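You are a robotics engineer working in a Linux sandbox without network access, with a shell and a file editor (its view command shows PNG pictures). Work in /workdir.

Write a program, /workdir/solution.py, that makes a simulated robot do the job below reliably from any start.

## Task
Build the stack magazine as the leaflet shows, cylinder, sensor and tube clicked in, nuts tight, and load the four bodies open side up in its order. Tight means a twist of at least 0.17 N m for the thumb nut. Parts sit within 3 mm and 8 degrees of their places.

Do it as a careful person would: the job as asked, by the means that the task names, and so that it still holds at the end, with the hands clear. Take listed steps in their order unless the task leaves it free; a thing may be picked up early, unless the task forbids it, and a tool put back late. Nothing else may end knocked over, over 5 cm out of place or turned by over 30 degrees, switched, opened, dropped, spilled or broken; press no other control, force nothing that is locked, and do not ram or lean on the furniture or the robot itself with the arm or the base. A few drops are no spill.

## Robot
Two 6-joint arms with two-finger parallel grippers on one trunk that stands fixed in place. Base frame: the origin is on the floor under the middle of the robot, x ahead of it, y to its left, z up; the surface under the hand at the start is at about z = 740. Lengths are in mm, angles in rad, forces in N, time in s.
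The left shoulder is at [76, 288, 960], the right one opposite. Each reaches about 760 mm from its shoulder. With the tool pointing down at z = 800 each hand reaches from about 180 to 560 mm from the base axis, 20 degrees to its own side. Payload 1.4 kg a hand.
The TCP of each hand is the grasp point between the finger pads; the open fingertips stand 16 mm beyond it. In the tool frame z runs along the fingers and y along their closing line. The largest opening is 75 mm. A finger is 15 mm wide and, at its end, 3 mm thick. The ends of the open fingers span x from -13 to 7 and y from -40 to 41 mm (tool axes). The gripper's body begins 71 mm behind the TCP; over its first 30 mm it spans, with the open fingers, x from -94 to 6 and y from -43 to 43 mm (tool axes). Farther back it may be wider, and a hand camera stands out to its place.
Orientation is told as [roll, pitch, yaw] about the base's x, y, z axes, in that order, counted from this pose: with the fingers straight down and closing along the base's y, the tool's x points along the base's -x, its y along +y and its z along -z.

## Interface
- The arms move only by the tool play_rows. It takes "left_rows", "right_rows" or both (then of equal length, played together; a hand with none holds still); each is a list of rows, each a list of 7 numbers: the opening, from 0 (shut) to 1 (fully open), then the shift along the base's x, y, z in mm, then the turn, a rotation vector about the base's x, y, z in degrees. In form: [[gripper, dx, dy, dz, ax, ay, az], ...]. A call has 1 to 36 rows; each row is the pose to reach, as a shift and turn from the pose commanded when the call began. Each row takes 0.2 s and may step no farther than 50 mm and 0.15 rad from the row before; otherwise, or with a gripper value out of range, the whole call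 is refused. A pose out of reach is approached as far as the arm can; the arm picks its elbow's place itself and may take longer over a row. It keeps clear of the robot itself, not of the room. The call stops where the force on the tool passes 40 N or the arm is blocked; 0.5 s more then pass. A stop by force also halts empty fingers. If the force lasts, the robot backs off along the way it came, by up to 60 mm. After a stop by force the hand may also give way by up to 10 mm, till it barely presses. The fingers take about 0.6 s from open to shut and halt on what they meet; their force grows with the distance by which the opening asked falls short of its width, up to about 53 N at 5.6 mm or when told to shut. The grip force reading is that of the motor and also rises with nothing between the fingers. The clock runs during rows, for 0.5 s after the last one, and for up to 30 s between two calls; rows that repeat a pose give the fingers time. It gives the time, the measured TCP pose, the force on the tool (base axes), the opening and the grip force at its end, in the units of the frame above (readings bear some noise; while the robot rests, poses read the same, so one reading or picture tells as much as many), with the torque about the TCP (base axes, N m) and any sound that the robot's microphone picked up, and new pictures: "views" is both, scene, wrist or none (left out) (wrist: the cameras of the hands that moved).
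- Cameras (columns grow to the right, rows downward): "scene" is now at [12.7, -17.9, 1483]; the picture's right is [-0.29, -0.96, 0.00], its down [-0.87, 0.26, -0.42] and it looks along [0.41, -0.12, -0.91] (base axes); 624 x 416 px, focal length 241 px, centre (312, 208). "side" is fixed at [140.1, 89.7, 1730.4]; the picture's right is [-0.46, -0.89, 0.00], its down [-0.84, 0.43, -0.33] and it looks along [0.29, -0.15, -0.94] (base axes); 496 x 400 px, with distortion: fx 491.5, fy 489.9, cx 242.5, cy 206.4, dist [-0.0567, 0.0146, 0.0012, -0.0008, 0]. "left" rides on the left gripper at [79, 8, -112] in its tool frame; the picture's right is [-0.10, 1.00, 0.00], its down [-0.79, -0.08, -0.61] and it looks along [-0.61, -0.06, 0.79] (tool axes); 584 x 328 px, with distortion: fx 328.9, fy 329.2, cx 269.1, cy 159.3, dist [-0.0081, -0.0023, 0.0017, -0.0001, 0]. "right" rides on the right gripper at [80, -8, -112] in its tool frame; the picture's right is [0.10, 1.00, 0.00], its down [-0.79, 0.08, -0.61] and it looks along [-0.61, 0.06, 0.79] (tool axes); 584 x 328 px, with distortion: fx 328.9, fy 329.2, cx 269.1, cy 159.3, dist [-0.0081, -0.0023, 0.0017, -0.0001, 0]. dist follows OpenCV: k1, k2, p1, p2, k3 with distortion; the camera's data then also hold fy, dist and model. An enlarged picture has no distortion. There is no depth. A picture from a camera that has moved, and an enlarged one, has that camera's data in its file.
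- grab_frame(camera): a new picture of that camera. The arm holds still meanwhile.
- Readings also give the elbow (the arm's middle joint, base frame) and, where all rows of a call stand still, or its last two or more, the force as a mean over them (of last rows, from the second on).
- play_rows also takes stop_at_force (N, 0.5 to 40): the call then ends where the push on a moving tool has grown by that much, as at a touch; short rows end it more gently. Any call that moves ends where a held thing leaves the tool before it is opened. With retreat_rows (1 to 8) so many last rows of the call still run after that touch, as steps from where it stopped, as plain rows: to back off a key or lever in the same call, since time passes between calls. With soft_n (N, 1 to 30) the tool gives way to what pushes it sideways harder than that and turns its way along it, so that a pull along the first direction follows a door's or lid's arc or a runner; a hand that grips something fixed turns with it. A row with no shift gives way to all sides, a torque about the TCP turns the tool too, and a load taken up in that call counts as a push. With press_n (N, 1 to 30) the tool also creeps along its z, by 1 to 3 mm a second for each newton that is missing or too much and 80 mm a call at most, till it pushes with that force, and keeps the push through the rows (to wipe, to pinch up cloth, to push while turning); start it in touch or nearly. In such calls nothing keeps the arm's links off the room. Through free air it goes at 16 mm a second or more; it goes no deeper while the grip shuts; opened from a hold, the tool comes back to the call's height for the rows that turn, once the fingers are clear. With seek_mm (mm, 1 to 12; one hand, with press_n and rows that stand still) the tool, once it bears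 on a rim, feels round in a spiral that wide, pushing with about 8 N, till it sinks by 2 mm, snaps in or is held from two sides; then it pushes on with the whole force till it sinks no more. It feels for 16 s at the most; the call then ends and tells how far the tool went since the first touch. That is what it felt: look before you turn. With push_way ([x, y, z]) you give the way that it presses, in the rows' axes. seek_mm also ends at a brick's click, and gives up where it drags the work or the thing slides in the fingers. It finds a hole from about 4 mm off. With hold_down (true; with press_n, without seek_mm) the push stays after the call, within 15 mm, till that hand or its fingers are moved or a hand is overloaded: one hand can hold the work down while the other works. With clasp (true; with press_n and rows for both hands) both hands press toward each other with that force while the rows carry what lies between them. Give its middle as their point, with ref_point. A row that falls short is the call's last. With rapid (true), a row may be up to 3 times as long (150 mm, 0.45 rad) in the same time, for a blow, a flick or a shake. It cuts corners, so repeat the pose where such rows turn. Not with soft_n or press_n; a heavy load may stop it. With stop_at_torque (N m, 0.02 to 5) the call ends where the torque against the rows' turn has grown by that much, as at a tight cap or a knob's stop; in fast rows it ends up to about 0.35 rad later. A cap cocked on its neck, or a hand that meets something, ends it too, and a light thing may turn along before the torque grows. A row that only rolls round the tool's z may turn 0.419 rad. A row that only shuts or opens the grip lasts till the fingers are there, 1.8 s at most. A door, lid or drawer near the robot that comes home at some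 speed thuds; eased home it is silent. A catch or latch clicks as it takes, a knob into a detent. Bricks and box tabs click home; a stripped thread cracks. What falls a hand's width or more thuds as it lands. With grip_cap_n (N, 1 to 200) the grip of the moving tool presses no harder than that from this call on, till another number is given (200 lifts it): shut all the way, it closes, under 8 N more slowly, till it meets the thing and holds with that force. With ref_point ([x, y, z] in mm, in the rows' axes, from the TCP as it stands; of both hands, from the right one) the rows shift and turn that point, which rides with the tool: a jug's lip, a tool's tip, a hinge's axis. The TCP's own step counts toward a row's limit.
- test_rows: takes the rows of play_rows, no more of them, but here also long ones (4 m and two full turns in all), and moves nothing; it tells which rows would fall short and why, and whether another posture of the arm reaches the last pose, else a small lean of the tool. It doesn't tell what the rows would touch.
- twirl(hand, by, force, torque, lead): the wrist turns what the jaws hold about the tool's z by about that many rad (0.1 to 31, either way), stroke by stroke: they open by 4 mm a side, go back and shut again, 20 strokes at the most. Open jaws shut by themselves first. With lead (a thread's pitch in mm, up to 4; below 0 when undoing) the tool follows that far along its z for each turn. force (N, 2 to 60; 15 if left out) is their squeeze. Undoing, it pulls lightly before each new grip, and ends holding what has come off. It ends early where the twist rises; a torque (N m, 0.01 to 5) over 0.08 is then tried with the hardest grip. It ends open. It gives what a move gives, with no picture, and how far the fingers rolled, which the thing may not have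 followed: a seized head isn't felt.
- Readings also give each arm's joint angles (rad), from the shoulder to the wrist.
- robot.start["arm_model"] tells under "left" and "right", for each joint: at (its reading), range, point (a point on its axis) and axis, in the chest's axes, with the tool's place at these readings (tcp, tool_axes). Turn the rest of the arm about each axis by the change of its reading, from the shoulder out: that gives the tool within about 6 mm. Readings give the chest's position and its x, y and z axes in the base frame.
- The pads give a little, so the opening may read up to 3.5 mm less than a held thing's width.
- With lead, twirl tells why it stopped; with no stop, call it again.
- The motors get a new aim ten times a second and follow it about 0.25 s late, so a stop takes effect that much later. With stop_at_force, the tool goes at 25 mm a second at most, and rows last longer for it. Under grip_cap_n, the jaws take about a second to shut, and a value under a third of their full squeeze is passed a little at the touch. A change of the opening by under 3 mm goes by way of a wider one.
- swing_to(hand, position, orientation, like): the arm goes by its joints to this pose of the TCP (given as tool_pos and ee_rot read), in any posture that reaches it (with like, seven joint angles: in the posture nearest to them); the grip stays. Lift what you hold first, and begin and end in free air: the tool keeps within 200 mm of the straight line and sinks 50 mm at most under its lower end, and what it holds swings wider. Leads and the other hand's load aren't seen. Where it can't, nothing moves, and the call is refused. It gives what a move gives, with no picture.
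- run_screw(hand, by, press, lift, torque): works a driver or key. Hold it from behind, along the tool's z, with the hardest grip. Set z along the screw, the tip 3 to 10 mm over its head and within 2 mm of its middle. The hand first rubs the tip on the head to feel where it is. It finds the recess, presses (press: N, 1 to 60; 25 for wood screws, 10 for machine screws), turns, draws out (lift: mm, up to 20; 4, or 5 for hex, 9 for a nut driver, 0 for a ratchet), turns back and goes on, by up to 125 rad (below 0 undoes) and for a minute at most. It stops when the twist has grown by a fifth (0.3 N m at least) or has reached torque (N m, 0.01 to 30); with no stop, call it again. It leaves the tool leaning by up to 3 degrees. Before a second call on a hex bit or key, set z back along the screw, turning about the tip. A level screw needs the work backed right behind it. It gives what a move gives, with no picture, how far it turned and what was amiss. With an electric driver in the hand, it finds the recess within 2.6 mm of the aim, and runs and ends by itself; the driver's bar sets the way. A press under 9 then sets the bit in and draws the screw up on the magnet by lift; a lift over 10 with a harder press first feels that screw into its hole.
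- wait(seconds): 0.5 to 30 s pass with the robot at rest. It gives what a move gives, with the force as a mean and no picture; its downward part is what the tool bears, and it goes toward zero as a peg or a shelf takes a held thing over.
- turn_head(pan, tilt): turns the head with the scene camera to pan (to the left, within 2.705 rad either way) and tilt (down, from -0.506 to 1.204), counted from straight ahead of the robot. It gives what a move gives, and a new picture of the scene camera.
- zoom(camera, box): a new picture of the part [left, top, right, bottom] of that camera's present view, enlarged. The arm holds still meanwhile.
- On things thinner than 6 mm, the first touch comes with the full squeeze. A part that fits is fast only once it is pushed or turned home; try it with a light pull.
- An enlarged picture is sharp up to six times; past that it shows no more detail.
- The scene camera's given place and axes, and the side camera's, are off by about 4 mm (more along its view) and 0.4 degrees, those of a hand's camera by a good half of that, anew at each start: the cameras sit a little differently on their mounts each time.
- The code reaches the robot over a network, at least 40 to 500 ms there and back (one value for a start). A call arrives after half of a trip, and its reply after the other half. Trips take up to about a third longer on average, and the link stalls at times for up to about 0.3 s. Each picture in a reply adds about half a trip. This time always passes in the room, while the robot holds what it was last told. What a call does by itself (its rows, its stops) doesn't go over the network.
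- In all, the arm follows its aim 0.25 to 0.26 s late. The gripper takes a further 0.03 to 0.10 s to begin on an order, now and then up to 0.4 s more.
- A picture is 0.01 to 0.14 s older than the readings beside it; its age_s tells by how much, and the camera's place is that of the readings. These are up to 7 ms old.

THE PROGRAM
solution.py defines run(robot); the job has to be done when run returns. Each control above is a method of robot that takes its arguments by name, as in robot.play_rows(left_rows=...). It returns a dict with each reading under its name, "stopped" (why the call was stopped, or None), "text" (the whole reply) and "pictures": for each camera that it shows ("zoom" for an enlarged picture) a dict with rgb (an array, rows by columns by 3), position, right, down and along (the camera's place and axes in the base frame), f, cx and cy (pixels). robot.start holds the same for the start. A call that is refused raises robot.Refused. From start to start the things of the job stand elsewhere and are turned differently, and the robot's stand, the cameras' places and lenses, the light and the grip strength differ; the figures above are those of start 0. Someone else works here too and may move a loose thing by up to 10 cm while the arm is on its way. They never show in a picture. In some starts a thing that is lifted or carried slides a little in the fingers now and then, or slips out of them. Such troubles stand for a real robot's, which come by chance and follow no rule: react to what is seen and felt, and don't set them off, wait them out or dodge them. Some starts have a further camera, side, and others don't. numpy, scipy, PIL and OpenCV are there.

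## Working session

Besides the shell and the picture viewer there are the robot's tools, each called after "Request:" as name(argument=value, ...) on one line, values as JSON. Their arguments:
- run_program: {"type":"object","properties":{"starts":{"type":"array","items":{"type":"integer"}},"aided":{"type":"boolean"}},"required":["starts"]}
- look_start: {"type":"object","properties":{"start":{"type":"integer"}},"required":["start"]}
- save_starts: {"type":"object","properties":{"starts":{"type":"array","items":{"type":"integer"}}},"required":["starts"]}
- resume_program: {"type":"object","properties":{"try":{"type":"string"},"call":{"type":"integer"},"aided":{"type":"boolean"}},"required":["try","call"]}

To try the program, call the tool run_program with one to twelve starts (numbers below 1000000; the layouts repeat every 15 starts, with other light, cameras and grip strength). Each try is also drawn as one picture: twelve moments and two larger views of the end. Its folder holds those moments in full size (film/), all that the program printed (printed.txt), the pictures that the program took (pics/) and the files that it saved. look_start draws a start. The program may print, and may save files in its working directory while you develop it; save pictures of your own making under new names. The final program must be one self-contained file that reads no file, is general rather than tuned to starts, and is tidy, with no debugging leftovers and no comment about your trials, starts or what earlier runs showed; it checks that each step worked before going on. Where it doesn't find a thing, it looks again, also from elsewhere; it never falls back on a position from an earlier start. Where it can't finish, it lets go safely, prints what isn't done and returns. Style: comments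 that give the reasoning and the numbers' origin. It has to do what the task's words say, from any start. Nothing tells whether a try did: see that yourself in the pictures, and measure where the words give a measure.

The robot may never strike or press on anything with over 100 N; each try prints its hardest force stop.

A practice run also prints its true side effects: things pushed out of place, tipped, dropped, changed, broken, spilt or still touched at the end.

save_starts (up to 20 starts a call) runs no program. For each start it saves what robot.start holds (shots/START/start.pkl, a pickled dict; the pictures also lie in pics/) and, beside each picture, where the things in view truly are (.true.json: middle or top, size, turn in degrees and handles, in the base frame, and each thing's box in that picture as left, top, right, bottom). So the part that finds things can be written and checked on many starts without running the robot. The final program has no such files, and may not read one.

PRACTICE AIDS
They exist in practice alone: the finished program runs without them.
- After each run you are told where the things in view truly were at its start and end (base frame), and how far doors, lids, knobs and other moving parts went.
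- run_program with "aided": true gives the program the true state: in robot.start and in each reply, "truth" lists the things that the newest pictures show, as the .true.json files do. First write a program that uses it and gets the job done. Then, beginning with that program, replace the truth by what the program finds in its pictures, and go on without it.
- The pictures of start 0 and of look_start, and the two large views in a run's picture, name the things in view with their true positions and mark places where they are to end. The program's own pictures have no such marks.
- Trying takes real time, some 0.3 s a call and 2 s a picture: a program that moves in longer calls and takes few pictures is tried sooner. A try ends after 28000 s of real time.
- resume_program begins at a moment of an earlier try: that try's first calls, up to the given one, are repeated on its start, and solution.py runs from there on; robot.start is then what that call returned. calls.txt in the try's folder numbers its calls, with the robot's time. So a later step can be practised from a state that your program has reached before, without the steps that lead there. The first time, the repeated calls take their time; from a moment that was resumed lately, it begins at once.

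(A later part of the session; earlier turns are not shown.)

```bash
cd /workdir; cat src/30_parts.py src/40_vision.py
```

```text
# ---------------------------------------------------------------------------
# The parts, measured by fitting these shapes to close pictures from many sides. Each has its
# origin under its middle. Rounded edges make boxes look 0.3 to 0.4 mm smaller all round.
# ---------------------------------------------------------------------------

STUDS = ((-45.0, 58.0), (-45.0, -58.0))
STUD_TOP = 63.0


def add_pocket(shape, x, y, floor, top):
    """Four 4 mm walls with a lead-in chamfer round the given inner span."""
    for axis, span, ends in ((0, x, y), (1, (y[0] - 4, y[1] + 4), x)):
        for end, way in zip(ends, (-1, 1)):
            shape.prism([(end, floor), (end + 4 * way, floor), (end + 4 * way, top),
                         (end + 1.2 * way, top), (end, top - 1.75)], *span, "black", axis)


def base_shape():
    """+x points to the cylinder's end, +y to the sensor's side."""
    s = Shape(3.0)
    s.box((-121.4, 121.4), (-69.3, 69.3), (1.0, 8.2), "metal")
    s.box((-120, 117.3), (-29, 29), (8.2, 12.7), "metal")
    for way in (-1, 1):
        y = sorted((21.3 * way, 28.7 * way))
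        s.box((-73.7, 35.0), y, (12.7, 37.4), "black")
        s.box((-119.85, -73.7), y, (12.7, 19.35), "black")
    for x, y in STUDS:
        s.rod((x, y, 8.2), 29.6, 7.9, "metal")
        s.rod((x, y, 37.8), 24.2, 2.97, "metal")
    s.box((-120, -113.3), (-20.7, 20.7), (12.7, 23.6), "black")
    s.box((31.6, 35.2), (-21.3, 21.3), (12.7, 23.6), "black")
    s.box((36, 116.7), (-15.45, 15.45), (12.7, 18.45), "metal")
    add_pocket(s, (39.5, 112.3), (-11.4, 11.4), 18.45, 24.75)
    add_pocket(s, (-110.6, -85.6), (37.5, 54.45), 8.2, 15.65)
    s.box((25, 95.1), (-55.1, -41), (8.2, 8.25), "label")
    return s


def pusher_shape():
    s = Shape(1.5)
    s.box((-26.7, 5.9), (-19.75, 19.75), (0.3, 21.6), "white")
    s.box((5.9, 26.8), (-19.8, 19.8), (0.3, 12.8), "white")
    s.bore((18, 0, 4), 8.8, 4.72, "hole")
    return s


def cylinder_shape():
    """The rod points along -x; the pin under its brass end enters the pusher's hole."""
    s = Shape(1.5)
    for x in ((-24.1, -10.7), (33.7, 47.1)):
        s.box(x, (-10.75, 10.75), (0.4, 21.5), "metal")
    for x in (-17.5, 40.5):
        s.rod((x, 0, 21.5), 8.9, 4.5, "metal")
        s.rod((x, 0, 30.4), 1.4, 4.55, "blue")
        s.bore((x, 0, 30.4), 1.4, 3.35, "hole")
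    s.rod((-10.7, 0, 11), 44.4, 9.0, "metal", EX)
    s.rod((-37.7, 0, 11), 13.6, 3.0, "metal", EX)
    s.box((-47.3, -37.7), (-4.7, 4.7), (8.4, 14.8), "brass")
    s.rod((-42.5, 0, 2.2), 6.2, 3.35, "metal")
    return s


def sensor_shape():
    """The red window is on the -y face."""
    s = Shape(1.2)
    s.box((-11.7, 11.7), (-7.7, 7.7), (0.4, 33.6), "yellow")
    s.rod((0, 0, 33.6), 8.0, 3.8, "metal")
    s.box((-6.9, 6.9), (-8.3, -7.7), (16, 30), "red")
    return s


def bridge_shape():
    s = Shape(2.5)
    x, y, cut = 27.85, 69.9, 6.4
    s.prism([(x, y - cut), (x - cut, y), (cut - x, y), (-x, y - cut),
             (-x, cut - y), (cut - x, -y), (x - cut, -y), (x, cut - y)], 0.2, 13.9, "black")
    s.bore((0, 0, 5), 8.9, 24.5, "black")
    s.bore((0, 0, 0.2), 4.9, 21.4, "black")
    for way in (-1, 1):
        s.bore((0, 58 * way, 0.2), 13.7, 3.6, "black")
    return s


def nut_shape():
    s = Shape(1.0)
    s.rod((0, 0, 0.2), 11.7, 10.85, "brass")
    s.bore((0, 0, 0.2), 11.7, 3.35, "hole")
    return s


def tube_shape():
    s = Shape(2.0, clear=True)
    s.rod((0, 0, 0), 84, 24, "clear")
    s.bore((0, 0, 0), 84, 21.8, "clear")
    return s


def body_shape(colour):
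    s = Shape(1.5)
    s.rod((0, 0, 0.2), 24.7, 20, colour)
    s.bore((0, 0, 4), 20.9, 17.3, "hole")
    s.rod((0, 0, 4), 20.7, 12.4, colour)
    s.bore((0, 0, 4), 20.7, 10.85, "hole")
    return s


class Kind:
    """A kind of part: its shape, how many turns about its upright leave it the same, and its holds.

    A hold is the point to put the pads on, the line along which they close, the width there and
    a cost. Holds that cost 1 or more serve only to move the part about on the table.
    """

    def __init__(self, shape, symmetry, *holds, tumbles=(EY, 2 * EY)):
        self.shape, self.holds = shape, holds
        self.spins = np.array([flat_pose(0, 0, 0, 2 * np.pi * k / symmetry) for k in range(symmetry)])
        self.height = shape.corners[:, 2].max()
        self.radius = np.linalg.norm(shape.corners[:, :2], axis=1).max()
        # The attitudes in which it can lie, upright first, with its middle over the origin.
        self.rests = [pose()]
        for turn in tumbles:
            axes = rot(np.multiply(turn, np.pi / 2))
            corners = shape.corners @ axes.T
            self.rests.append(pose(-np.r_[corners.mean(0)[:2], corners[:, 2].min()], axes))


ROUND = 18  # round parts are planned for in steps of 20 degrees
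BODY_COLOURS = ("purple", "yellow", "teal")
KINDS = {
    # The posts under the studs are the base's only handles that a hand can lean away from.
    "base": Kind(base_shape(), 1, *(((*stud, 24), axis, 16, 0) for stud in STUDS for axis in spokes(EZ, 24)[:12]),
                 tumbles=()),
    # In the channel there is room for the fingers only on the pusher's high block.
    "pusher": Kind(pusher_shape(), 1, ((-10.4, 0, 20.5), EX, 33, 0), ((0, 0, 8), EX, 54, 1.2),
                   ((-5, 0, 9), EY, 40, 1), tumbles=(EX, -EX, -EY, 2 * EX)),
    "cylinder": Kind(cylinder_shape(), 1, ((40.4, 0, 14.5), EY, 22, 0), ((-17.4, 0, 14.5), EY, 22, 0.3),
                     ((11.5, 0, 9), EY, 18, 1), ((-17.5, 0, 28), EX, 9, 4), ((40.5, 0, 28), EX, 9, 4),
                     tumbles=(EX, -EX)),
    "sensor": Kind(sensor_shape(), 1, ((0, 0, 21), EX, 24, 0), ((0, 0, 21), EY, 16, 0.2),
                   tumbles=(EX, -EX, EY, -EY)),
    "bridge": Kind(bridge_shape(), 2, ((0, 0, 8), EX, 56, 0), tumbles=(2 * EX,)),
    "nut": Kind(nut_shape(), ROUND, ((0, 0, 8), EY, 22, 0), tumbles=(EY,)),
    "tube": Kind(tube_shape(), ROUND, ((0, 0, 40), EY, 48, 0), tumbles=(EY,)),
    # The fingers don't fit into the tube, so they leave a body's lower half free.
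    **{colour + " body": Kind(body_shape(colour), ROUND, ((0, 0, 20), EY, 40, 0), ((0, 0, 10), EY, 40, 1))
       for colour in BODY_COLOURS},
}


class Seat:
    """Where a part belongs in the base's frame.

    It meets its guides depth mm higher up, and goes in if it lies within play mm there. The hand
    may lean by so many degrees while it brings it.
    """

    def __init__(self, name, position, depth, play, lean):
        self.name, self.pose, self.depth, self.play, self.lean = name, pose(position), depth, play, lean * DEG
        self.holds = [hold for hold in KINDS[name].holds if hold[3] < 1]
        self.clicks = name in ("cylinder", "sensor", "tube")
        self.part = None  # the thing that has been brought here
        self.done = False


def seats_for(colours):
    """The leaflet's steps 2 to 11, with bodies of these colours.

    A nut's seat is where its thread begins, a body's is where the hand lets it fall.
    """
    return [Seat("pusher", (2.5, 0, 12.5), 25, 0.8, 35), Seat("cylinder", (64.4, 0, 18.45), 6.3, 0.6, 25),
            Seat("sensor", (-98.1, 46, 8.2), 7.5, 0.6, 25), Seat("bridge", (-45, 0, 38), 25, 0.5, 30),
            *(Seat("nut", (*stud, 58), 5, 0.5, 0) for stud in STUDS), Seat("tube", (-45, 0, 42.3), 9.6, 0.6, 25),
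            *(Seat(colour + " body", (-45, 0, 116.3), 10, 0.8, 35) for colour in colours)]


# ---------------------------------------------------------------------------
# Vision: fit a shape's edges to a picture.
# ---------------------------------------------------------------------------

class View:
    """A picture with its lens, and the camera's place as the robot reads it."""

    def __init__(self, picture):
        self.rgb = np.asarray(picture["rgb"], np.float32)
        self.size = np.array(self.rgb.shape[1::-1])
        self.f = np.array([picture["f"], picture.get("fy", picture["f"])], float)
        self.centre = np.array([picture["cx"], picture["cy"]]) - 0.5  # pixel 0 spans 0 to 1
        self.dist = np.array(picture.get("dist", np.zeros(5)), float)
        axes = np.c_[picture["right"], picture["down"], picture["along"]]
        self.pose = pose(picture["position"], Rotation.from_matrix(axes).as_matrix())

    def project(self, points):
        """Pixels of points that are given in the camera's frame."""
        xy = points[..., :2] / np.maximum(points[..., 2:], 1.0)
        if self.dist.any():
            k1, k2, p1, p2, _ = self.dist
            x, y = xy[..., 0], xy[..., 1]
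            r2 = np.minimum(x * x + y * y, 2.0)  # the polynomial folds back far outside the picture
            gain = 1 + r2 * (k1 + k2 * r2)
            xy = np.stack([x * gain + 2 * p1 * x * y + p2 * (r2 + 2 * x * x),
                           y * gain + 2 * p2 * x * y + p1 * (r2 + 2 * y * y)], -1)
        return xy * self.f + self.centre

    def rays(self, pixels):
        """The directions in which pixels look, but for the slight distortion."""
        return unit(np.insert((pixels - self.centre) / self.f, 2, 1.0, -1))

    def inside(self, pixels, margin=0.0):
        return ((pixels >= margin) & (pixels <= self.size - 1 - margin)).all(-1)

    def sample(self, pixels):
        pixels = pixels.astype(np.float32)
        return cv2.remap(self.rgb, pixels[..., 0], pixels[..., 1], cv2.INTER_LINEAR,
                         borderMode=cv2.BORDER_REPLICATE)


class Probes:
    """The edge points of a shape that a view should show, and what lies to either side of each."""

    def __init__(self, view, shape, place, others=(), reach=0.0):
        self.view = view
        local, tangents = shape.edges(inv(place)[:3, 3])
        points = apply(place, local)
        pixels = view.project(points)
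        index = np.flatnonzero(view.inside(pixels, 3) & (points[:, 2] > 30))
        points, pixels, tangents = points[index], pixels[index], tangents[index] @ place[:3, :3].T
        along = view.project(points + 0.1 * tangents) - pixels
        scale = view.f[0] / points[:, 2]  # pixels to the mm
        stretch = np.linalg.norm(along, axis=1) / (0.1 * scale)
        normals = unit(along)[:, ::-1] * [1, -1]
        # Rays 1.2 pixels (0.25 mm at least) to either side tell which materials meet at the edge.
        aside = np.c_[normals, np.zeros(len(index))] * np.maximum(0.25, 1.2 / scale)[:, None]
        rays = unit(np.concatenate([points, points - aside, points + aside]))
        depth, faces, stuff = (a.reshape(3, len(index), *a.shape[1:])
                               for a in cast([(shape, place), *others], rays))
        distance = np.linalg.norm(points, axis=1)
        keep = (depth[0] > distance - 0.3) & (stretch > 0.3)
        keep &= (depth[1:] > distance - 4 - 3 / scale).all(0)
        same = stuff[1] == stuff[2]
        crease = same & ((faces[1] * faces[2]).sum(1) < 0.8) & ~np.isin(stuff[1], (TABLE, BLACK, FINGER))
        contrast = PALETTE[stuff[2]] - PALETTE[stuff[1]]
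        strength = np.linalg.norm(contrast, axis=1)
        signed = strength > np.where((stuff[1:] == METAL).any(0), 0.7, 0.25)
        dim = np.isin(stuff[1:], (BLACK, FINGER)).all(0)
        # Creases are rounded and metal has highlights, so outlines of known contrast count most.
        # Where a wall meets a floor, its shadow smears the edge.
        weight = np.where(signed, 1.0, np.where(same, 0.25, 0.35))
        corner = ~same & (depth[1:] < distance + 1.5 + 3 / scale).all(0)
        weight *= np.where(corner & ((faces[1] * faces[2]).sum(1) < 0.8), 0.4, 1.0)
        if shape.clear:
            covered = shape.solids[0].hit(inv(place)[:3, 3], rays @ place[:3, :3])[0].reshape(3, -1) < np.inf
            keep &= (covered[1] != covered[2]) & same
            signed, weight = np.ones_like(keep), np.ones(len(keep))
            contrast = np.outer(np.where(covered[2], 1, -1), (-1, 0, 1))
        else:
            keep &= (~same | crease) & ~dim
        if others:
            # The outline of a thing in front (a finger, mostly) would be taken for the edge.
            wide = np.c_[normals, np.zeros(len(index))] * np.maximum(0.8, min(reach, 6) / scale)[:, None]
            front = cast(others, unit(np.concatenate([points - wide, points + wide])))[0]
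            keep &= front.reshape(2, -1).min(0) > distance - 8
        self.index, self.local = index[keep], local[index[keep]]
        self.pixels, self.normals, self.scale = pixels[keep], normals[keep], scale[keep]
        # A clear wall makes light ground darker and dark ground lighter, but both a little bluer.
        self.signed, self.contrast = signed[keep], unit(contrast[keep]) * (4 if shape.clear else 1)
        self.sides = stuff[1:, keep]
        self.weight = (weight * np.minimum(1.0, stretch))[keep]

    def __len__(self):
        return len(self.index)

    def respond(self, reach, blur=1.0):
        """The edge's strength (grey levels a pixel) at each whole offset along the normals."""
        pad = int(3 * blur + 1)
        offsets = np.arange(-reach - pad, reach + pad + 1.0)
        pixels = self.pixels[:, None] + offsets[:, None] * self.normals[:, None]
        along = (self.normals[:, ::-1] * [1, -1])[:, None]
        profile = sum(self.view.sample(pixels + k * along) for k in (-1.2, 0, 1.2)) / 3
        slope = ndimage.gaussian_filter1d(profile, blur, axis=1, order=1)[:, pad:-pad]
        size = np.linalg.norm(slope, axis=2)
        expected = np.einsum("nkc,nc->nk", slope, self.contrast)
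        return np.where(self.signed[:, None], np.clip(expected, 0, size), size)

    def scan(self, reach):
        """Finds each probe's candidate edges, to a fraction of a pixel."""
        s = self.respond(reach)
        left, mid, right = s[:, :-2], s[:, 1:-1], s[:, 2:]
        peak = (mid > left) & (mid >= right) & (mid > 2.5)  # about three times the grain
        fraction = 0.5 * (left - right) / np.minimum(left - 2 * mid + right, -1e-6)
        self.offsets = np.arange(1.0 - reach, reach) + np.where(peak, fraction, 0)
        self.peaks = np.where(peak, mid, 0)

    def misses(self, pixels, width):
        """How far the best edge lies from these pixels along the normals, and its strength."""
        gaps = self.offsets - ((pixels - self.pixels) * self.normals).sum(1)[:, None]
        best = (self.peaks ** 0.7 * np.exp(-0.5 * (gaps / np.reshape(width, (-1, 1))) ** 2)).argmax(1)
        rows = np.arange(len(best))
        return gaps[rows, best], self.peaks[rows, best]

    def slopes(self, place):
        """How each probe moves along its normal with a small step of the shape in its own frame."""
        points = apply(place, self.local)
        n = self.normals * self.view.f
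        push = np.c_[n, -(n * points[:, :2]).sum(1) / points[:, 2]] / points[:, 2:]
        push = push @ place[:3, :3]
        return np.c_[push, np.cross(self.local, push)]


def best_shift(view, probes, reach):
    """The shift in the picture, up to reach pixels, that lays the probes on the most edges."""
    stride = max(1.5, reach / 22)
    smooth = cv2.GaussianBlur(view.rgb, (0, 0), 0.8 * stride)
    slope = np.stack([cv2.Sobel(smooth, -1, 1, 0), cv2.Sobel(smooth, -1, 0, 1)], -1) * stride / 8
    steps = np.arange(-round(reach / stride), round(reach / stride) + 1) * stride
    shifts = np.stack(np.meshgrid(steps, steps), -1).reshape(-1, 2)
    score = np.zeros(len(shifts))
    chosen = np.arange(0, len(probes), max(1, len(probes) // 250))
    for k in chosen:
        at = np.rint(probes.pixels[k] + shifts).astype(int)
        seen = view.inside(at)
        across = slope[at[seen, 1], at[seen, 0]] @ probes.normals[k]
        s = across @ probes.contrast[k] if probes.signed[k] else np.linalg.norm(across, axis=1)
        score[seen] += probes.weight[k] * np.tanh(s / 20)  # a strong edge counts no more than a fair one
    return shifts[score.argmax()], score.max() / probes.weight[chosen].sum()


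class Fit:
    """A shape's pose in the camera's frame, fitted to views that share the camera's place.

    guess and cov are the prior: a pose, and the covariance of a small step in the shape's frame.
    others(place) lists what else is in sight. support is the share of the edges that was found.
    """

    def __init__(self, views, shape, guess, cov, others=lambda place: (), start=None):
        self.views, self.shape, self.guess, self.others = views, shape, guess, others
        self.prior = np.linalg.inv(cov)
        self.place = guess if start is None else start
        self.information, self.support, self.length = np.zeros((6, 6)), 0.0, 0.0

    def solve(self, slopes, gaps, weights):
        offset = pose_step(inv(self.guess) @ self.place)
        self.information = slopes.T @ (slopes * weights[:, None])
        step = np.linalg.solve(self.information + self.prior,
                               slopes.T @ (gaps * weights) - self.prior @ offset)
        self.place = self.place @ step_pose(step)

    def search(self, reach):
        """Moves the shape as far as reach pixels across the first view, to its best match."""
        view = self.views[0]
        probes = Probes(view, self.shape, self.place, self.others(self.place))
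        if len(probes) >= 8:
            shift, _ = best_shift(view, probes, reach)
            for _ in range(2):
                moved = view.project(apply(self.place, probes.local)) - probes.pixels
                self.solve(probes.slopes(self.place), ((shift - moved) * probes.normals).sum(1),
                           np.full(len(probes), 4.0 / len(probes)))
        return self

    def refine(self, widths):
        """Draws the shape onto the edges that lie within each of these widths (mm) in turn."""
        for width in widths:
            sets = [Probes(v, self.shape, self.place, self.others(self.place), 4) for v in self.views]
            self.probes = sets = [p for p in sets if len(p)]
            if sum(map(len, sets)) < 8:
                self.support = self.length = 0.0
                break
            for p in sets:
                p.scan(int(min(40, 2.5 * width * np.median(p.scale) + 3)))
            for _ in range(3):
                slopes, gaps, weights, found = [], [], [], []
                for p in sets:
                    pixels = p.view.project(apply(self.place, p.local))
                    band = np.maximum(width * p.scale, 0.8)
                    gap, strength = p.misses(pixels, band)
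                    trust = strength / (strength + 6) / (1 + (gap / (0.7 * band)) ** 2) ** 2
                    # An edge is good to about 0.3 pixels, the model to 0.15 mm.
                    variance = 0.3 ** 2 + (max(0.15, 0.3 * width) * p.scale) ** 2
                    slopes.append(p.slopes(self.place))
                    gaps.append(gap)
                    weights.append(p.weight * trust / variance / 6)  # neighbours share their errors
                    found.append((strength > 0) & (np.abs(gap) < np.maximum(0.6 * p.scale, 1.0)))
                self.solve(*map(np.concatenate, (slopes, gaps, weights)))
            counts = np.concatenate([p.weight ** 2 for p in sets])
            self.support = float(counts @ np.concatenate(found) / counts.sum())
            self.length = float(counts @ np.concatenate(found) * self.shape.spacing / len(sets))
        return self

    @property
    def cov(self):
        return np.linalg.inv(self.information + self.prior)
```

```bash
cd /workdir; cat src/50_arm.py src/60_world.py src/75_cell.py
```

```text
# ---------------------------------------------------------------------------
# The arm's kinematics. The lengths come from robot.start["arm_model"].
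# ---------------------------------------------------------------------------

HANDS = ("left", "right")
SHOULDERS = {"left": np.array([60.0, 300.0, 960.0]), "right": np.array([60.0, -300.0, 960.0])}
# Here the hands hide next to none of the table from the head, and keep off the wall on the left.
PARKS = {"left": pose((230, 315, 980), DOWN), "right": pose((200, -400, 980), rot(-35 * DEG * EZ) @ DOWN)}
UPPER_ARM, FOREARM, WRIST_LINK, SHOULDER_OUT = 264.0, 252.25, 74.0, 20.0
FOREARM_BEND = 0.2402  # the forearm's line against its joint's zero
WRIST_IN_TOOL = np.array([-44.0, 0.0, -166.3])  # where the last two axes cross
# Swing, shoulder, elbow, pitch, sway, roll. The elbow's lower end is where the arm is stretched.
JOINT_LOW = np.array([-2.5, -1.536, FOREARM_BEND, -1.536, -1.536, -2.059])
JOINT_HIGH = np.array([2.5, 2.059, 3.054, 1.536, 1.536, 2.059])


def posture(hand, tools):
    """Joint angles, points on the joints' axes and those axes, for one tool pose or many."""
    tools = np.asarray(tools)
    x, z = tools[..., :3, 0], tools[..., :3, 2]
    wrist = tools[..., :3, 3] + tools[..., :3, :3] @ WRIST_IN_TOOL
    foot = np.broadcast_to(SHOULDERS[hand], wrist.shape)
    out = unit((wrist - foot) * [1, 1, 0])
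    across = np.cross(EZ, out)
    sway = np.arcsin(np.clip((z * across).sum(-1), -1, 1))
    link = unit(z - across * np.sin(sway)[..., None])
    sway_axis = np.cross(across, link)
    roll = np.arctan2((np.cross(sway_axis, x) * z).sum(-1), (sway_axis * x).sum(-1))
    shoulder, pitch_point = foot + SHOULDER_OUT * out, wrist - WRIST_LINK * link
    far, high = ((pitch_point - shoulder) * out).sum(-1), (pitch_point - shoulder)[..., 2]
    cos = (far ** 2 + high ** 2 - UPPER_ARM ** 2 - FOREARM ** 2) / (2 * UPPER_ARM * FOREARM)
    bend = np.arccos(np.clip(cos, -1, 1))
    lift = np.arctan2(far, high) - np.arctan2(FOREARM * np.sin(bend), UPPER_ARM + FOREARM * np.cos(bend))
    elbow = shoulder + UPPER_ARM * (np.sin(lift)[..., None] * out + np.cos(lift)[..., None] * EZ)
    pitch = wrap(np.arctan2((link * out).sum(-1), link[..., 2]) - lift - bend - FOREARM_BEND)
    angles = np.stack([np.arctan2(out[..., 1], out[..., 0]), lift,
                       bend + FOREARM_BEND - np.maximum(cos - 1, 0), pitch, sway, roll], -1)
    points = np.stack([foot, shoulder, elbow, pitch_point, wrist, wrist], -2)
    axes = np.stack([np.broadcast_to(EZ, out.shape), across, across, across, sway_axis, z], -2)
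    return angles, points, axes


def bend(tool, points, axes, turns):
    """The tool's pose after the joints have turned by so much."""
    for point, axis, turn in zip(points[::-1], axes[::-1], turns[::-1]):
        turning = rot(turn * axis)
        tool = pose(point - turning @ point, turning) @ tool
    return tool


# ---------------------------------------------------------------------------
# The hand, in the tool's frame.
# ---------------------------------------------------------------------------

FULL_OPENING = 75.0
# A finger's cross sections, fitted to its outline in the hand's pictures: z, the x of its far
# edge, and its thickness. The edge on the camera's side is straight.
FINGER_SECTIONS = ((15.4, -4.7, 2.7), (6.7, -13.5, 4.35), (-10.8, -25.5, 7.35),
                   (-47.5, -54.8, 22.7), (-52.0, -75.0, 28.0))
FINGER_EDGE = 5.9


def hand_shape(opening):
    s = Shape(1.5)
    s.box((-104, 3), (-70, 70), (-85, -59), "finger")
    s.points, s.tangents = s.points[:0], s.tangents[:0]  # the palm only hides things
    for way in (-1, 1):
        pad = way * opening / 2
        rings = [np.array([(FINGER_EDGE, pad, z), (x, pad, z), (x, pad + way * thick, z),
                           (FINGER_EDGE, pad + way * thick, z)]) for z, x, thick in FINGER_SECTIONS]
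        for lower, upper in zip(rings, rings[1:]):
            s.loft(lower, upper, "finger")
    return s


def hand_points(opening):
    """Points that hem in the hand: on the fingertips, on the fingers' roots, and on the rest."""
    def fingers(heights, spacing):
        points = []
        for z in heights:
            far = np.interp(-z, (-16, -7, 11, 44, 58), (-7, -15, -28, -60, -104))
            thick = np.interp(-z, (-16, -7, 11, 52), (3, 4.4, 7.4, 28))
            points += itertools.product(np.linspace(far, 7, int((7 - far) / spacing) + 2),
                                        np.outer((-1, 1), (opening / 2, opening / 2 + thick)).flat, [z])
        return np.array(points)

    palm = list(itertools.product(np.linspace(-104, 8, 7), np.linspace(-68, 68, 8), [-58]))
    camera = list(itertools.product((70, 86, 102), (-24, 0, 24), (-102, -130)))
    wrist = [(-44, 0, z) + radius * spokes(EZ, 20) for z, radius in ((-145, 60), (-160, 85), (-230, 85))]
    return fingers(range(16, -12, -3), 4), fingers(range(-17, -53, -7), 8), np.vstack([palm, camera, *wrist])


# ---------------------------------------------------------------------------
# What is known of the room.
# ---------------------------------------------------------------------------

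TABLE_Z = 740.0


class Trouble(Exception):
    """A step didn't work. The job looks at the table anew and tries it again."""


class Belief:
    """A Kalman filter over the things' places and the errors of the arms and the head."""

    def __init__(self):
        self.mean, self.cov = np.zeros(0), np.zeros((0, 0))

    def add(self, deviations):
        """Makes room for further unknowns and gives their numbers."""
        block = len(self.mean) + np.arange(len(deviations))
        self.mean, self.cov = np.pad(self.mean, (0, len(block))), np.pad(self.cov, (0, len(block)))
        self.fade(block, 0, deviations)
        return block

    def fade(self, block, kept, deviations):
        """Keeps that share of what is known of some unknowns, and adds fresh doubt."""
        self.mean[block] *= kept
        self.cov[block] *= kept
        self.cov[:, block] *= kept
        self.cov[block, block] += np.square(deviations)

    def absorb(self, slopes, expected, found, miss):
        """Takes in a fit whose covariance shrank from expected to found. miss() tells how far
        the fit lies from the belief; repeating the step makes up for the large turns."""
        gain = self.cov @ slopes.T @ np.linalg.inv(expected)
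        left = miss() - slopes @ gain @ miss()
        for k in range(3):
            self.mean += gain @ (miss() - left * (k > 0))
        self.cov -= gain @ (expected - found) @ gain.T


class Thing:
    """A thing that lies on the table in the attitude rest, or sits at seat in the frame of host."""

    def __init__(self, belief, name):
        self.belief, self.name, self.kind, self.shape = belief, name, KINDS[name], KINDS[name].shape
        self.block = belief.add(np.zeros(3))  # x, y, yaw
        self.host = self.seat = None
        self.rest, self.lost = pose(), True

    def lay(self, place, shift, turn):
        """Notes a new place on the table, good to that shift and turn."""
        self.host = self.seat = None
        self.lost = False
        self.rest = pose((0, 0, place[2, 3]), place[:3, :3])
        self.belief.fade(self.block, 0, (shift, shift, turn))
        self.belief.mean[self.block[:2]] = place[:2, 3]

    def doubt(self, shift, turn):
        self.belief.fade((self.host or self).block, 1, (shift, shift, turn))

    @property
    def place(self):
        if self.host:
            return self.host.place @ self.seat
        x, y, yaw = self.belief.mean[self.block]
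        return flat_pose(x, y, 0, yaw) @ self.rest

    @property
    def corners(self):
        return apply(self.place, self.shape.corners)

    def slopes(self):
        """How the thing moves in the room with each of the belief's unknowns."""
        if self.host:
            return self.host.slopes()
        out = np.zeros((6, len(self.belief.mean)))
        out[:, self.block] = adjoint(pose((*self.belief.mean[self.block[:2]], 0)))[:, [0, 1, 5]]
        return out


class Relief:
    """A map, in mm squares, of how high things stand. What is free in it can be reached from above."""

    ORIGIN, SIZE = np.array([150, -600]), (800, 1150)
    # Room to spare (beside, beneath) for the fingertips, the fingers' roots and the rest of the hand.
    MARGINS = ((2, 1.5), (6, 4), (14, 8))

    def __init__(self, items):
        self.top = np.full(self.SIZE, TABLE_Z, np.float32)
        hulls = [apply(place, solid.corners) for shape, place in items for solid in shape.solids]
        for corners in sorted(hulls, key=lambda corners: corners[:, 2].max()):
            cells = np.rint(outline_of(corners) - self.ORIGIN).astype(np.int32)
            cv2.fillConvexPoly(self.top, cells[:, ::-1].copy(), float(corners[:, 2].max()))

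    def layers(self):
        discs = (cv2.getStructuringElement(cv2.MORPH_ELLIPSE, (2 * side + 1,) * 2) for side, _ in self.MARGINS)
        return [cv2.dilate(self.top, disc) + beneath for disc, (_, beneath) in zip(discs, self.MARGINS)]

    def distances(self):
        return cv2.distanceTransform(np.uint8(self.top <= TABLE_Z), cv2.DIST_L2, 5)

    def look_up(self, layer, points):
        cells = np.clip(np.rint(points[..., :2] - self.ORIGIN).astype(int), 0, np.subtract(self.SIZE, 1))
        return layer[cells[..., 0], cells[..., 1]]

    def distance(self, points):
        """How far each point lies beside the nearest thing."""
        return self.look_up(self.distances, points)

    def clearance(self, tools, groups):
        """How far the tool could sink from each pose; groups has its points for each margin."""
        room = []
        for layer, points in zip(self.layers, groups):
            if len(points):
                points = apply(tools, points)
                room.append((points[..., 2] - self.look_up(layer, points)).min(-1))
        return np.min(room, 0)


class Cell:
    """The robot and all that it knows of its table."""

    def __init__(self, robot):
        self.robot, self.belief = robot, Belief()
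        self.head = Head(self)
        self.arms = [Arm(self, hand) for hand in HANDS]
        self.things, self.seats = [], []
        self.base = self.table_front = self.wall = None
        self.fixtures = []  # shapes and poses of what must not be touched

    def loose(self, name=None):
        """The parts (of that name) that are still to be fitted."""
        return [t for t in self.things if t is not self.base and not (t.host or t.lost) and name in (None, t.name)]

    def parts_of(self, thing):
        """The shapes of a thing and of all that is fitted to it, with their poses in its frame."""
        return [(thing.shape, pose())] + [(t.shape, t.seat) for t in self.things if t.host is thing]

    def items(self, without=None, near=None):
        """Shapes and poses of the things that aren't held; with near = (eye, thing), only of
        those that may hide that thing or show right behind it."""
        held = [arm.held for arm in self.arms]
        things = [t for t in self.things if t is not without and t not in held and not (t.host or t).lost]
        if near:
            eye, target = near[0], near[1].place[:3, 3]
            line = target + np.outer(np.linspace(-0.1, 0.2, 7), eye - target)
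            things = [t for t in things if np.linalg.norm((line - t.place[:3, 3])[:, :2], axis=1).min()
                      < t.kind.radius + near[1].kind.radius + 10]
        return [(t.shape, t.place) for t in things]

    def relief(self, without=None):
        return Relief(self.items(without) + self.fixtures)
```

```bash
cd /workdir; cat src/70_robot.py
```

```text
# ---------------------------------------------------------------------------
# The robot: cameras that measure, and arms that go where the belief says they truly are.
# ---------------------------------------------------------------------------

class Camera:
    """A camera whose true place differs from its reading by unknowns of the belief."""

    def __init__(self, cell, name):
        self.cell, self.name, self.belief = cell, name, cell.belief
        self.view = View(cell.robot.start["pictures"][name])  # the newest whole picture

    def frame(self):
        self.view = View(self.cell.robot.grab_frame(camera=self.name)["pictures"][self.name])
        return self.view

    def close_up(self, points, margin):
        """An enlarged picture of these points in the camera's frame, and margin mm round them."""
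        pixels = self.view.project(points) + 0.5
        size = self.view.size
        span = np.ptp(pixels, axis=0) + 2 * margin * self.view.f / points[:, 2].mean()
        span = size * np.clip((span / size).max(), 1 / 6, 1)  # past six times there is no more detail
        corner = np.clip((pixels.min(0) + pixels.max(0) - span) / 2, 0, size - span)
        box = [float(v) for v in (*corner, *(corner + span))]
        return View(self.cell.robot.zoom(camera=self.name, box=box)["pictures"]["zoom"])

    def fit(self, views, thing, loose=spread(0.15, 0.1 * DEG), doubt=None):
        """Fits a thing where the belief expects it; loose is how far it may be off besides.
        It is sought within doubt mm, or as far off as the belief allows."""
        eye, eye_slopes = self.eye(views[0])
        guess = inv(eye) @ thing.place
        slopes = adjoint(inv(thing.place)) @ (thing.slopes() - eye_slopes)
        cov = slopes @ self.belief.cov @ slopes.T + loose
        others = self.cell.items(without=thing, near=(eye[:3, 3], thing))
        others = [(shape, inv(thing.place) @ place) for shape, place in others]
        fit = Fit(views, thing.shape, guess, cov,
                  lambda place: [(shape, place @ p) for shape, p in others] + self.own_items())
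        fit.slopes, fit.expected, fit.thing = slopes, cov, thing
        doubt = doubt or 3 * np.sqrt(np.linalg.eigvalsh(cov[:3, :3]).max()) + 2
        fit.search(doubt * views[0].f[0] / max(guess[2, 3], 60))
        return fit.refine([width for width in (4, 2.5, 1.5, 0.8, 0.4) if width < max(2, doubt / 3)])

    def believe(self, fit):
        def miss():
            return pose_step(inv(fit.thing.place) @ self.eye(fit.views[0])[0] @ fit.place)

        self.belief.absorb(fit.slopes, fit.expected, fit.cov, miss)


class Head(Camera):
    def __init__(self, cell):
        super().__init__(cell, "scene")
        self.block = self.belief.add((4, 4, 7, 0.4 * DEG, 0.4 * DEG, 0.4 * DEG))  # as the task tells

    def eye(self, view):
        """The camera's true pose, and how it moves in the room with each unknown."""
        eye = view.pose @ step_pose(self.belief.mean[self.block])
        slopes = np.zeros((6, len(self.belief.mean)))
        slopes[:, self.block] = adjoint(eye)
        return eye, slopes

    def own_items(self):
        return []

    def mosaic(self, pan):
        """The table and the leaflet in one large picture, put together from nine enlarged ones."""
        robot = self.cell.robot
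        self.view = View(robot.turn_head(pan=pan, tilt=0.9)["pictures"]["scene"])
        self.belief.fade(self.block, 1, [1.5] * 3 + [0.15 * DEG] * 3)  # the neck doesn't repeat exactly
        tile = self.view.size / 4
        nearest = self.view.project(apply(inv(self.view.pose), (200, 0, TABLE_Z)))
        corner = np.clip(np.rint(nearest - tile * (1.5, 3)), 0, tile)
        tiles = [[robot.zoom(camera="scene", box=(np.tile(corner + tile * (i, j), 2) + (0, 0, *tile)).tolist())
                  ["pictures"]["zoom"] for i in range(3)] for j in range(3)]
        return View({**tiles[0][0], "rgb": np.vstack([np.hstack([t["rgb"] for t in row]) for row in tiles])})


class Arm(Camera):
    """An arm with its hand and camera.

    Its readings miss the truth by up to 6 degrees. A zero error and a slight gain error in each
    joint and a shift of its foot explain that but for a rest of about 0.8 mm and 0.15 degrees,
    which is new after each move (backlash, mostly) and four times as large while it presses.
    """

    MIDDLE = np.array([0, 0.6, 1.4, 1.0, 0, 0])  # a usual posture, from which the gain errors count
    REST = np.array([0.8, 0.8, 0.6, 0.15 * DEG, 0.15 * DEG, 0.15 * DEG])

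    def __init__(self, cell, hand):
        super().__init__(cell, hand)
        self.zeros, self.gains, self.foot, self.rest = map(
            self.belief.add, ([2 * DEG] * 6, [0.008] * 6, [8.0] * 3, self.REST))
        self.take(cell.robot.start)
        start, model = cell.robot.start, cell.robot.start["arm_model"][hand]
        tool = (pose(start["chest position"], np.transpose(start["chest axes"]))
                @ pose(model["tcp"], np.transpose(model["tool_axes"])))
        self.given_mount = self.mount = step_pose(pose_step(inv(tool) @ self.view.pose))
        self.opening = FULL_OPENING  # as ordered
        self.held = None  # the thing in the fingers
        self.taken = self.grip = None  # its pose in the tool's frame: as taken, and as last seen
        self.clicked = self.calibrated = False

    def take(self, reply):
        self.reply = reply
        axes = Rotation.from_euler("xyz", reply[self.name + "_ee_rot"]).as_matrix() @ DOWN
        self.reading = pose(reply[self.name + "_tool_pos"], axes)
        self.width = reply[self.name + "_gripper_width"]

    def true(self, reading):
        angles, points, axes = posture(self.name, reading)
        mean = self.belief.mean
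        tool = bend(reading, points, axes, mean[self.zeros] + mean[self.gains] * (angles - self.MIDDLE))
        return shifted(tool, mean[self.foot]) @ step_pose(mean[self.rest])

    def reading_for(self, tool):
        reading = tool
        for _ in range(4):
            reading = reading @ inv(self.true(reading)) @ tool
        return reading

    @property
    def tool(self):
        return self.true(self.reading)

    def eye(self, view):
        """The camera's true pose, and how it moves in the room with each unknown."""
        reading = view.pose @ inv(self.given_mount)
        tool = self.true(reading)
        angles = posture(self.name, reading)[0]
        _, points, axes = posture(self.name, shifted(tool, -self.belief.mean[self.foot]))
        slopes = np.zeros((6, len(self.belief.mean)))
        slopes[:, self.zeros] = np.c_[np.cross(points + self.belief.mean[self.foot], axes), axes].T
        slopes[:, self.gains] = slopes[:, self.zeros] * (angles - self.MIDDLE)
        slopes[:3, self.foot] = np.eye(3)
        slopes[:, self.rest] = adjoint(tool)
        return tool @ self.mount, slopes

    def own_items(self, held=True):
        items = [(cached_hand(round(self.width)), inv(self.mount))]
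        if held and self.held:
            items.append((self.held.shape, inv(self.mount) @ self.grip))
        return items

    def find_fingers(self):
        """Measures where the camera sits on the hand, by the outline of the open fingers."""
        cov = adjoint(self.given_mount) @ spread((2, 2, 3), 0.25 * DEG) @ adjoint(self.given_mount).T
        fit = Fit([self.view], hand_shape(FULL_OPENING), inv(self.given_mount), cov)
        fit.search(20).refine([2, 1, 0.6, 0.4])
        if fit.support > 0.65:
            self.mount = inv(fit.place)
        return fit.support > 0.65

    def look_at_held(self, views, doubt=1.0):
        """Measures how the held thing lies in the fingers. The pads centre it and square it."""
        cov = spread(np.multiply((1, 0.3, 1), doubt), np.multiply((0.5, 1.5, 0.5), doubt * DEG))
        cov = adjoint(inv(self.taken)) @ cov @ adjoint(inv(self.taken)).T
        fit = Fit(views, self.held.shape, inv(self.mount) @ self.taken, cov, lambda _: self.own_items(False))
        return fit.search((2 + 2 * doubt) * views[0].f[0] / 140).refine([1.5, 0.8, 0.4, 0.25])

    def slack(self, tools):
        """How far (rad) the tightest joint is from its end; below zero the pose is out of reach."""
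        tools = np.array(tools)
        tools[..., :3, 3] -= self.belief.mean[self.foot]
        angles = posture(self.name, tools)[0]
        bent = angles[..., 2] - FOREARM_BEND
        angles = angles - self.belief.mean[self.zeros]
        room = np.minimum(angles - JOINT_LOW, JOINT_HIGH - angles).min(-1)
        # The last of the stretching gains little reach, so it counts less.
        return np.minimum(room, 0.4 * np.minimum(bent, angles[..., 2] - FOREARM_BEND))

    def call(self, control, **arguments):
        reply = getattr(self.cell.robot, control)(**arguments)
        for arm in self.cell.arms:
            arm.take(reply)
        self.belief.fade(self.rest, 0, self.REST)
        self.clicked |= "snap" in reply.get("heard", "")
        if self.name in reply.get("pictures", {}):
            self.view = View(reply["pictures"][self.name])
            self.reading = self.view.pose @ inv(self.given_mount)  # steadier than the tool's own reading
        return reply

    def play(self, steps, **options):
        """Plays rows, each a shift and a rotation vector."""
        rows = [[float(v) for v in (self.opening / FULL_OPENING, *step[:3], *step[3:] / DEG)] for step in steps]
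        return self.call("play_rows", **{self.name + "_rows": rows}, **options)

    def play_poses(self, readings, origin, **options):
        """Goes from the reading origin through the others."""
        reply = self.play([row_to(origin, reading) for reading in readings], **options)
        if reply["stopped"] or norm((self.reading - readings[-1])[:3, 3]) > 20:
            raise Trouble(f"the {self.name} arm was held up ({reply['stopped'] or 'short of its goal'})")

    def follow(self, path, pace=30.0, look=False, **options):
        """Moves along true poses at up to pace mm a row, easing in and out."""
        path = [self.reading] + [self.reading_for(tool) for tool in path]
        steps = [pose_step(inv(a) @ b) for a, b in zip(path, path[1:])]
        # Rows may turn by 0.15 rad, so 0.1 rad counts as much as 30 mm.
        marks = np.cumsum([0] + [max(norm(s[:3]), 300 * norm(s[3:]), 1e-3) for s in steps])
        count = int(np.ceil(marks[-1] / pace)) + 2 * (marks[-1] > 10)
        speeds = np.minimum(np.minimum(np.arange(count) + 1, count - np.arange(count)), 3)
        poses = []
        for mark in np.cumsum(speeds) / speeds.sum() * marks[-1]:
            k = min(np.searchsorted(marks, mark), len(steps))
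            poses.append(between(path[k - 1], path[k], (mark - marks[k - 1]) / (marks[k] - marks[k - 1])))
        origin = path[0]
        while poses:
            batch, poses = poses[:28], poses[28:]  # under half a turn in one call
            if poses or not look:
                self.play_poses(batch, origin, **options)
            else:  # one more row lets it come to rest for the picture
                self.play_poses(batch + batch[-1:], origin, views="wrist", **options)
            origin = batch[-1]

    def settle(self, tool):
        """Comes down on a pose from 9 mm above it, and takes a picture.

        A joint sticks till its aim is about 2 mm off at the tool. A shrinking circle leaves every
        joint in the middle of that band, so the arm ends within about 0.4 mm of its usual miss.
        """
        heights = np.r_[5, np.linspace(9, 7, 8), 5.5, 4, 2.5, 1.3, 0.4, 0]
        radii = np.r_[1.5, np.linspace(3, 0, 8), np.zeros(6)]
        way = radii[:, None] * np.resize(spokes(EZ, 5), (len(radii), 3)) + np.outer(heights, EZ)
        self.play_poses([self.reading_for(shifted(tool, step)) for step in way], self.reading, views="wrist")

    def press(self, force, seconds):
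        """Pushes straight down and takes a picture."""
        way = unit((self.reading_for(shifted(self.tool, -5 * EZ)) - self.reading)[:3, 3])
        self.play(np.zeros((round(seconds / 0.2), 6)), press_n=force, push_way=way.tolist(), views="wrist")
        self.belief.fade(self.rest, 0, 4 * self.REST)

    def open(self, opening, **options):
        self.opening = min(opening, FULL_OPENING)
        return self.play(np.zeros((2, 6)), **options)

    def raised(self, tool, height, least=0.04):
        """The pose that much higher, drawn back toward the shoulder if the reach is too short."""
        tool = shifted(tool, height * EZ)
        back = unit((SHOULDERS[self.name] - tool[:3, 3]) * [1, 1, 0])
        options = [shifted(tool, back * k) for k in range(0, 200, 5)]
        slack = self.slack(options)
        return options[np.argmax(slack >= min(least, slack.max()))]

    def vantage(self, point, roll, height):
        """A pose above a point, or as near to that as the arm gets, with the hand rolled so far."""
        out = unit((point - SHOULDERS[self.name]) * [1, 1, 0])
        axes = rot(np.arctan2(out[1], out[0]) * EZ) @ rot(-15 * DEG * EY) @ rot(roll * EZ) @ DOWN
        return self.raised(pose(point - 10 * out, axes), height, 0.15)

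    def sweep(self, a, b):
        """Poses from a to b with all joints turning evenly, so that each of them is in reach."""
        a, b = self.reading_for(a), self.reading_for(b)
        angles, points, axes = posture(self.name, a)
        turns = posture(self.name, b)[0] - angles
        shares = np.linspace(0, 1, int(np.abs(turns).max() / 0.06) + 2)
        return [self.true(bend(a, points, axes, share * turns)) for share in shares[:-1]] + [self.true(b)]

    def travel(self, goal, **options):
        """Goes up, across and down to goal, by the lowest way that is well clear of everything.
        The other arm makes room first."""
        for other in self.cell.arms:
            if other is not self and goal is not PARKS[self.name]:
                other.park()
        relief = self.cell.relief(without=self.held)
        points = np.vstack(cached_points(round(max(self.opening, self.width))))
        if self.held:
            points = np.r_[points, apply(self.grip, self.held.shape.corners)]
        groups = ((), (), points)
        ends = self.tool, goal
        lifts = [np.clip(8 - relief.clearance(end, groups), 0, 250) for end in ends]
        tops = [end[2, 3] + lift for end, lift in zip(ends, lifts)]
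        for level in range(int(min(tops)), 1100, 15):
            a, b = (self.raised(end, max(top, level) - end[2, 3]) for end, top in zip(ends, tops))
            across = self.sweep(a, b)
            if relief.clearance(across, groups).min() > 3:
                return self.follow(across + [goal], **options)
        raise Trouble(f"the {self.name} arm finds no free way")

    def park(self):
        if gap(self.tool, PARKS[self.name])[0] > 50:
            self.travel(PARKS[self.name])

    def viewpoint(self, eyes, target):
        """The handiest pose that puts the camera at one of these eyes (the first are the best) with
        the target above the fingers in its picture, and what that costs."""
        angles = itertools.product(range(0, 360, 15), range(-20, 41, 10), range(-30, 31, 15))
        axes = Rotation.from_euler("ZYX", list(angles), degrees=True).as_matrix() @ DOWN
        tools = np.tile(np.eye(4), (len(eyes), len(axes), 1, 1))
        tools[..., :3, :3], tools[..., :3, 3] = axes, eyes[:, None] - axes @ self.mount[:3, 3]
        points = np.einsum("ei,aij->eaj", target - eyes, axes @ self.mount[:3, :3])
        share = self.view.project(points) / self.view.size
        good = (np.abs(share - (0.47, 0.24)) < (0.3, 0.1)).all(-1) & (self.slack(tools) > 0.1)
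        if good.any():
            good[good] = self.cell.relief().clearance(tools[good], ((), (), np.vstack(cached_points(FULL_OPENING)))) > 0
        costs = np.linalg.norm(tools - self.tool, axis=-2) @ (1, 0, 1, 0.01) + np.linspace(0, 1, len(eyes))[:, None]
        best = np.unravel_index(np.where(good, costs, np.inf).argmin(), good.shape)
        return tools[best], costs[best] if good.any() else np.inf


def row_to(origin, goal):
    return np.r_[goal[:3, 3] - origin[:3, 3], rotvec(goal @ inv(origin))]


@functools.lru_cache(None)
def cached_hand(opening):
    return hand_shape(opening)


@functools.lru_cache(None)
def cached_points(opening):
    return hand_points(opening)
```

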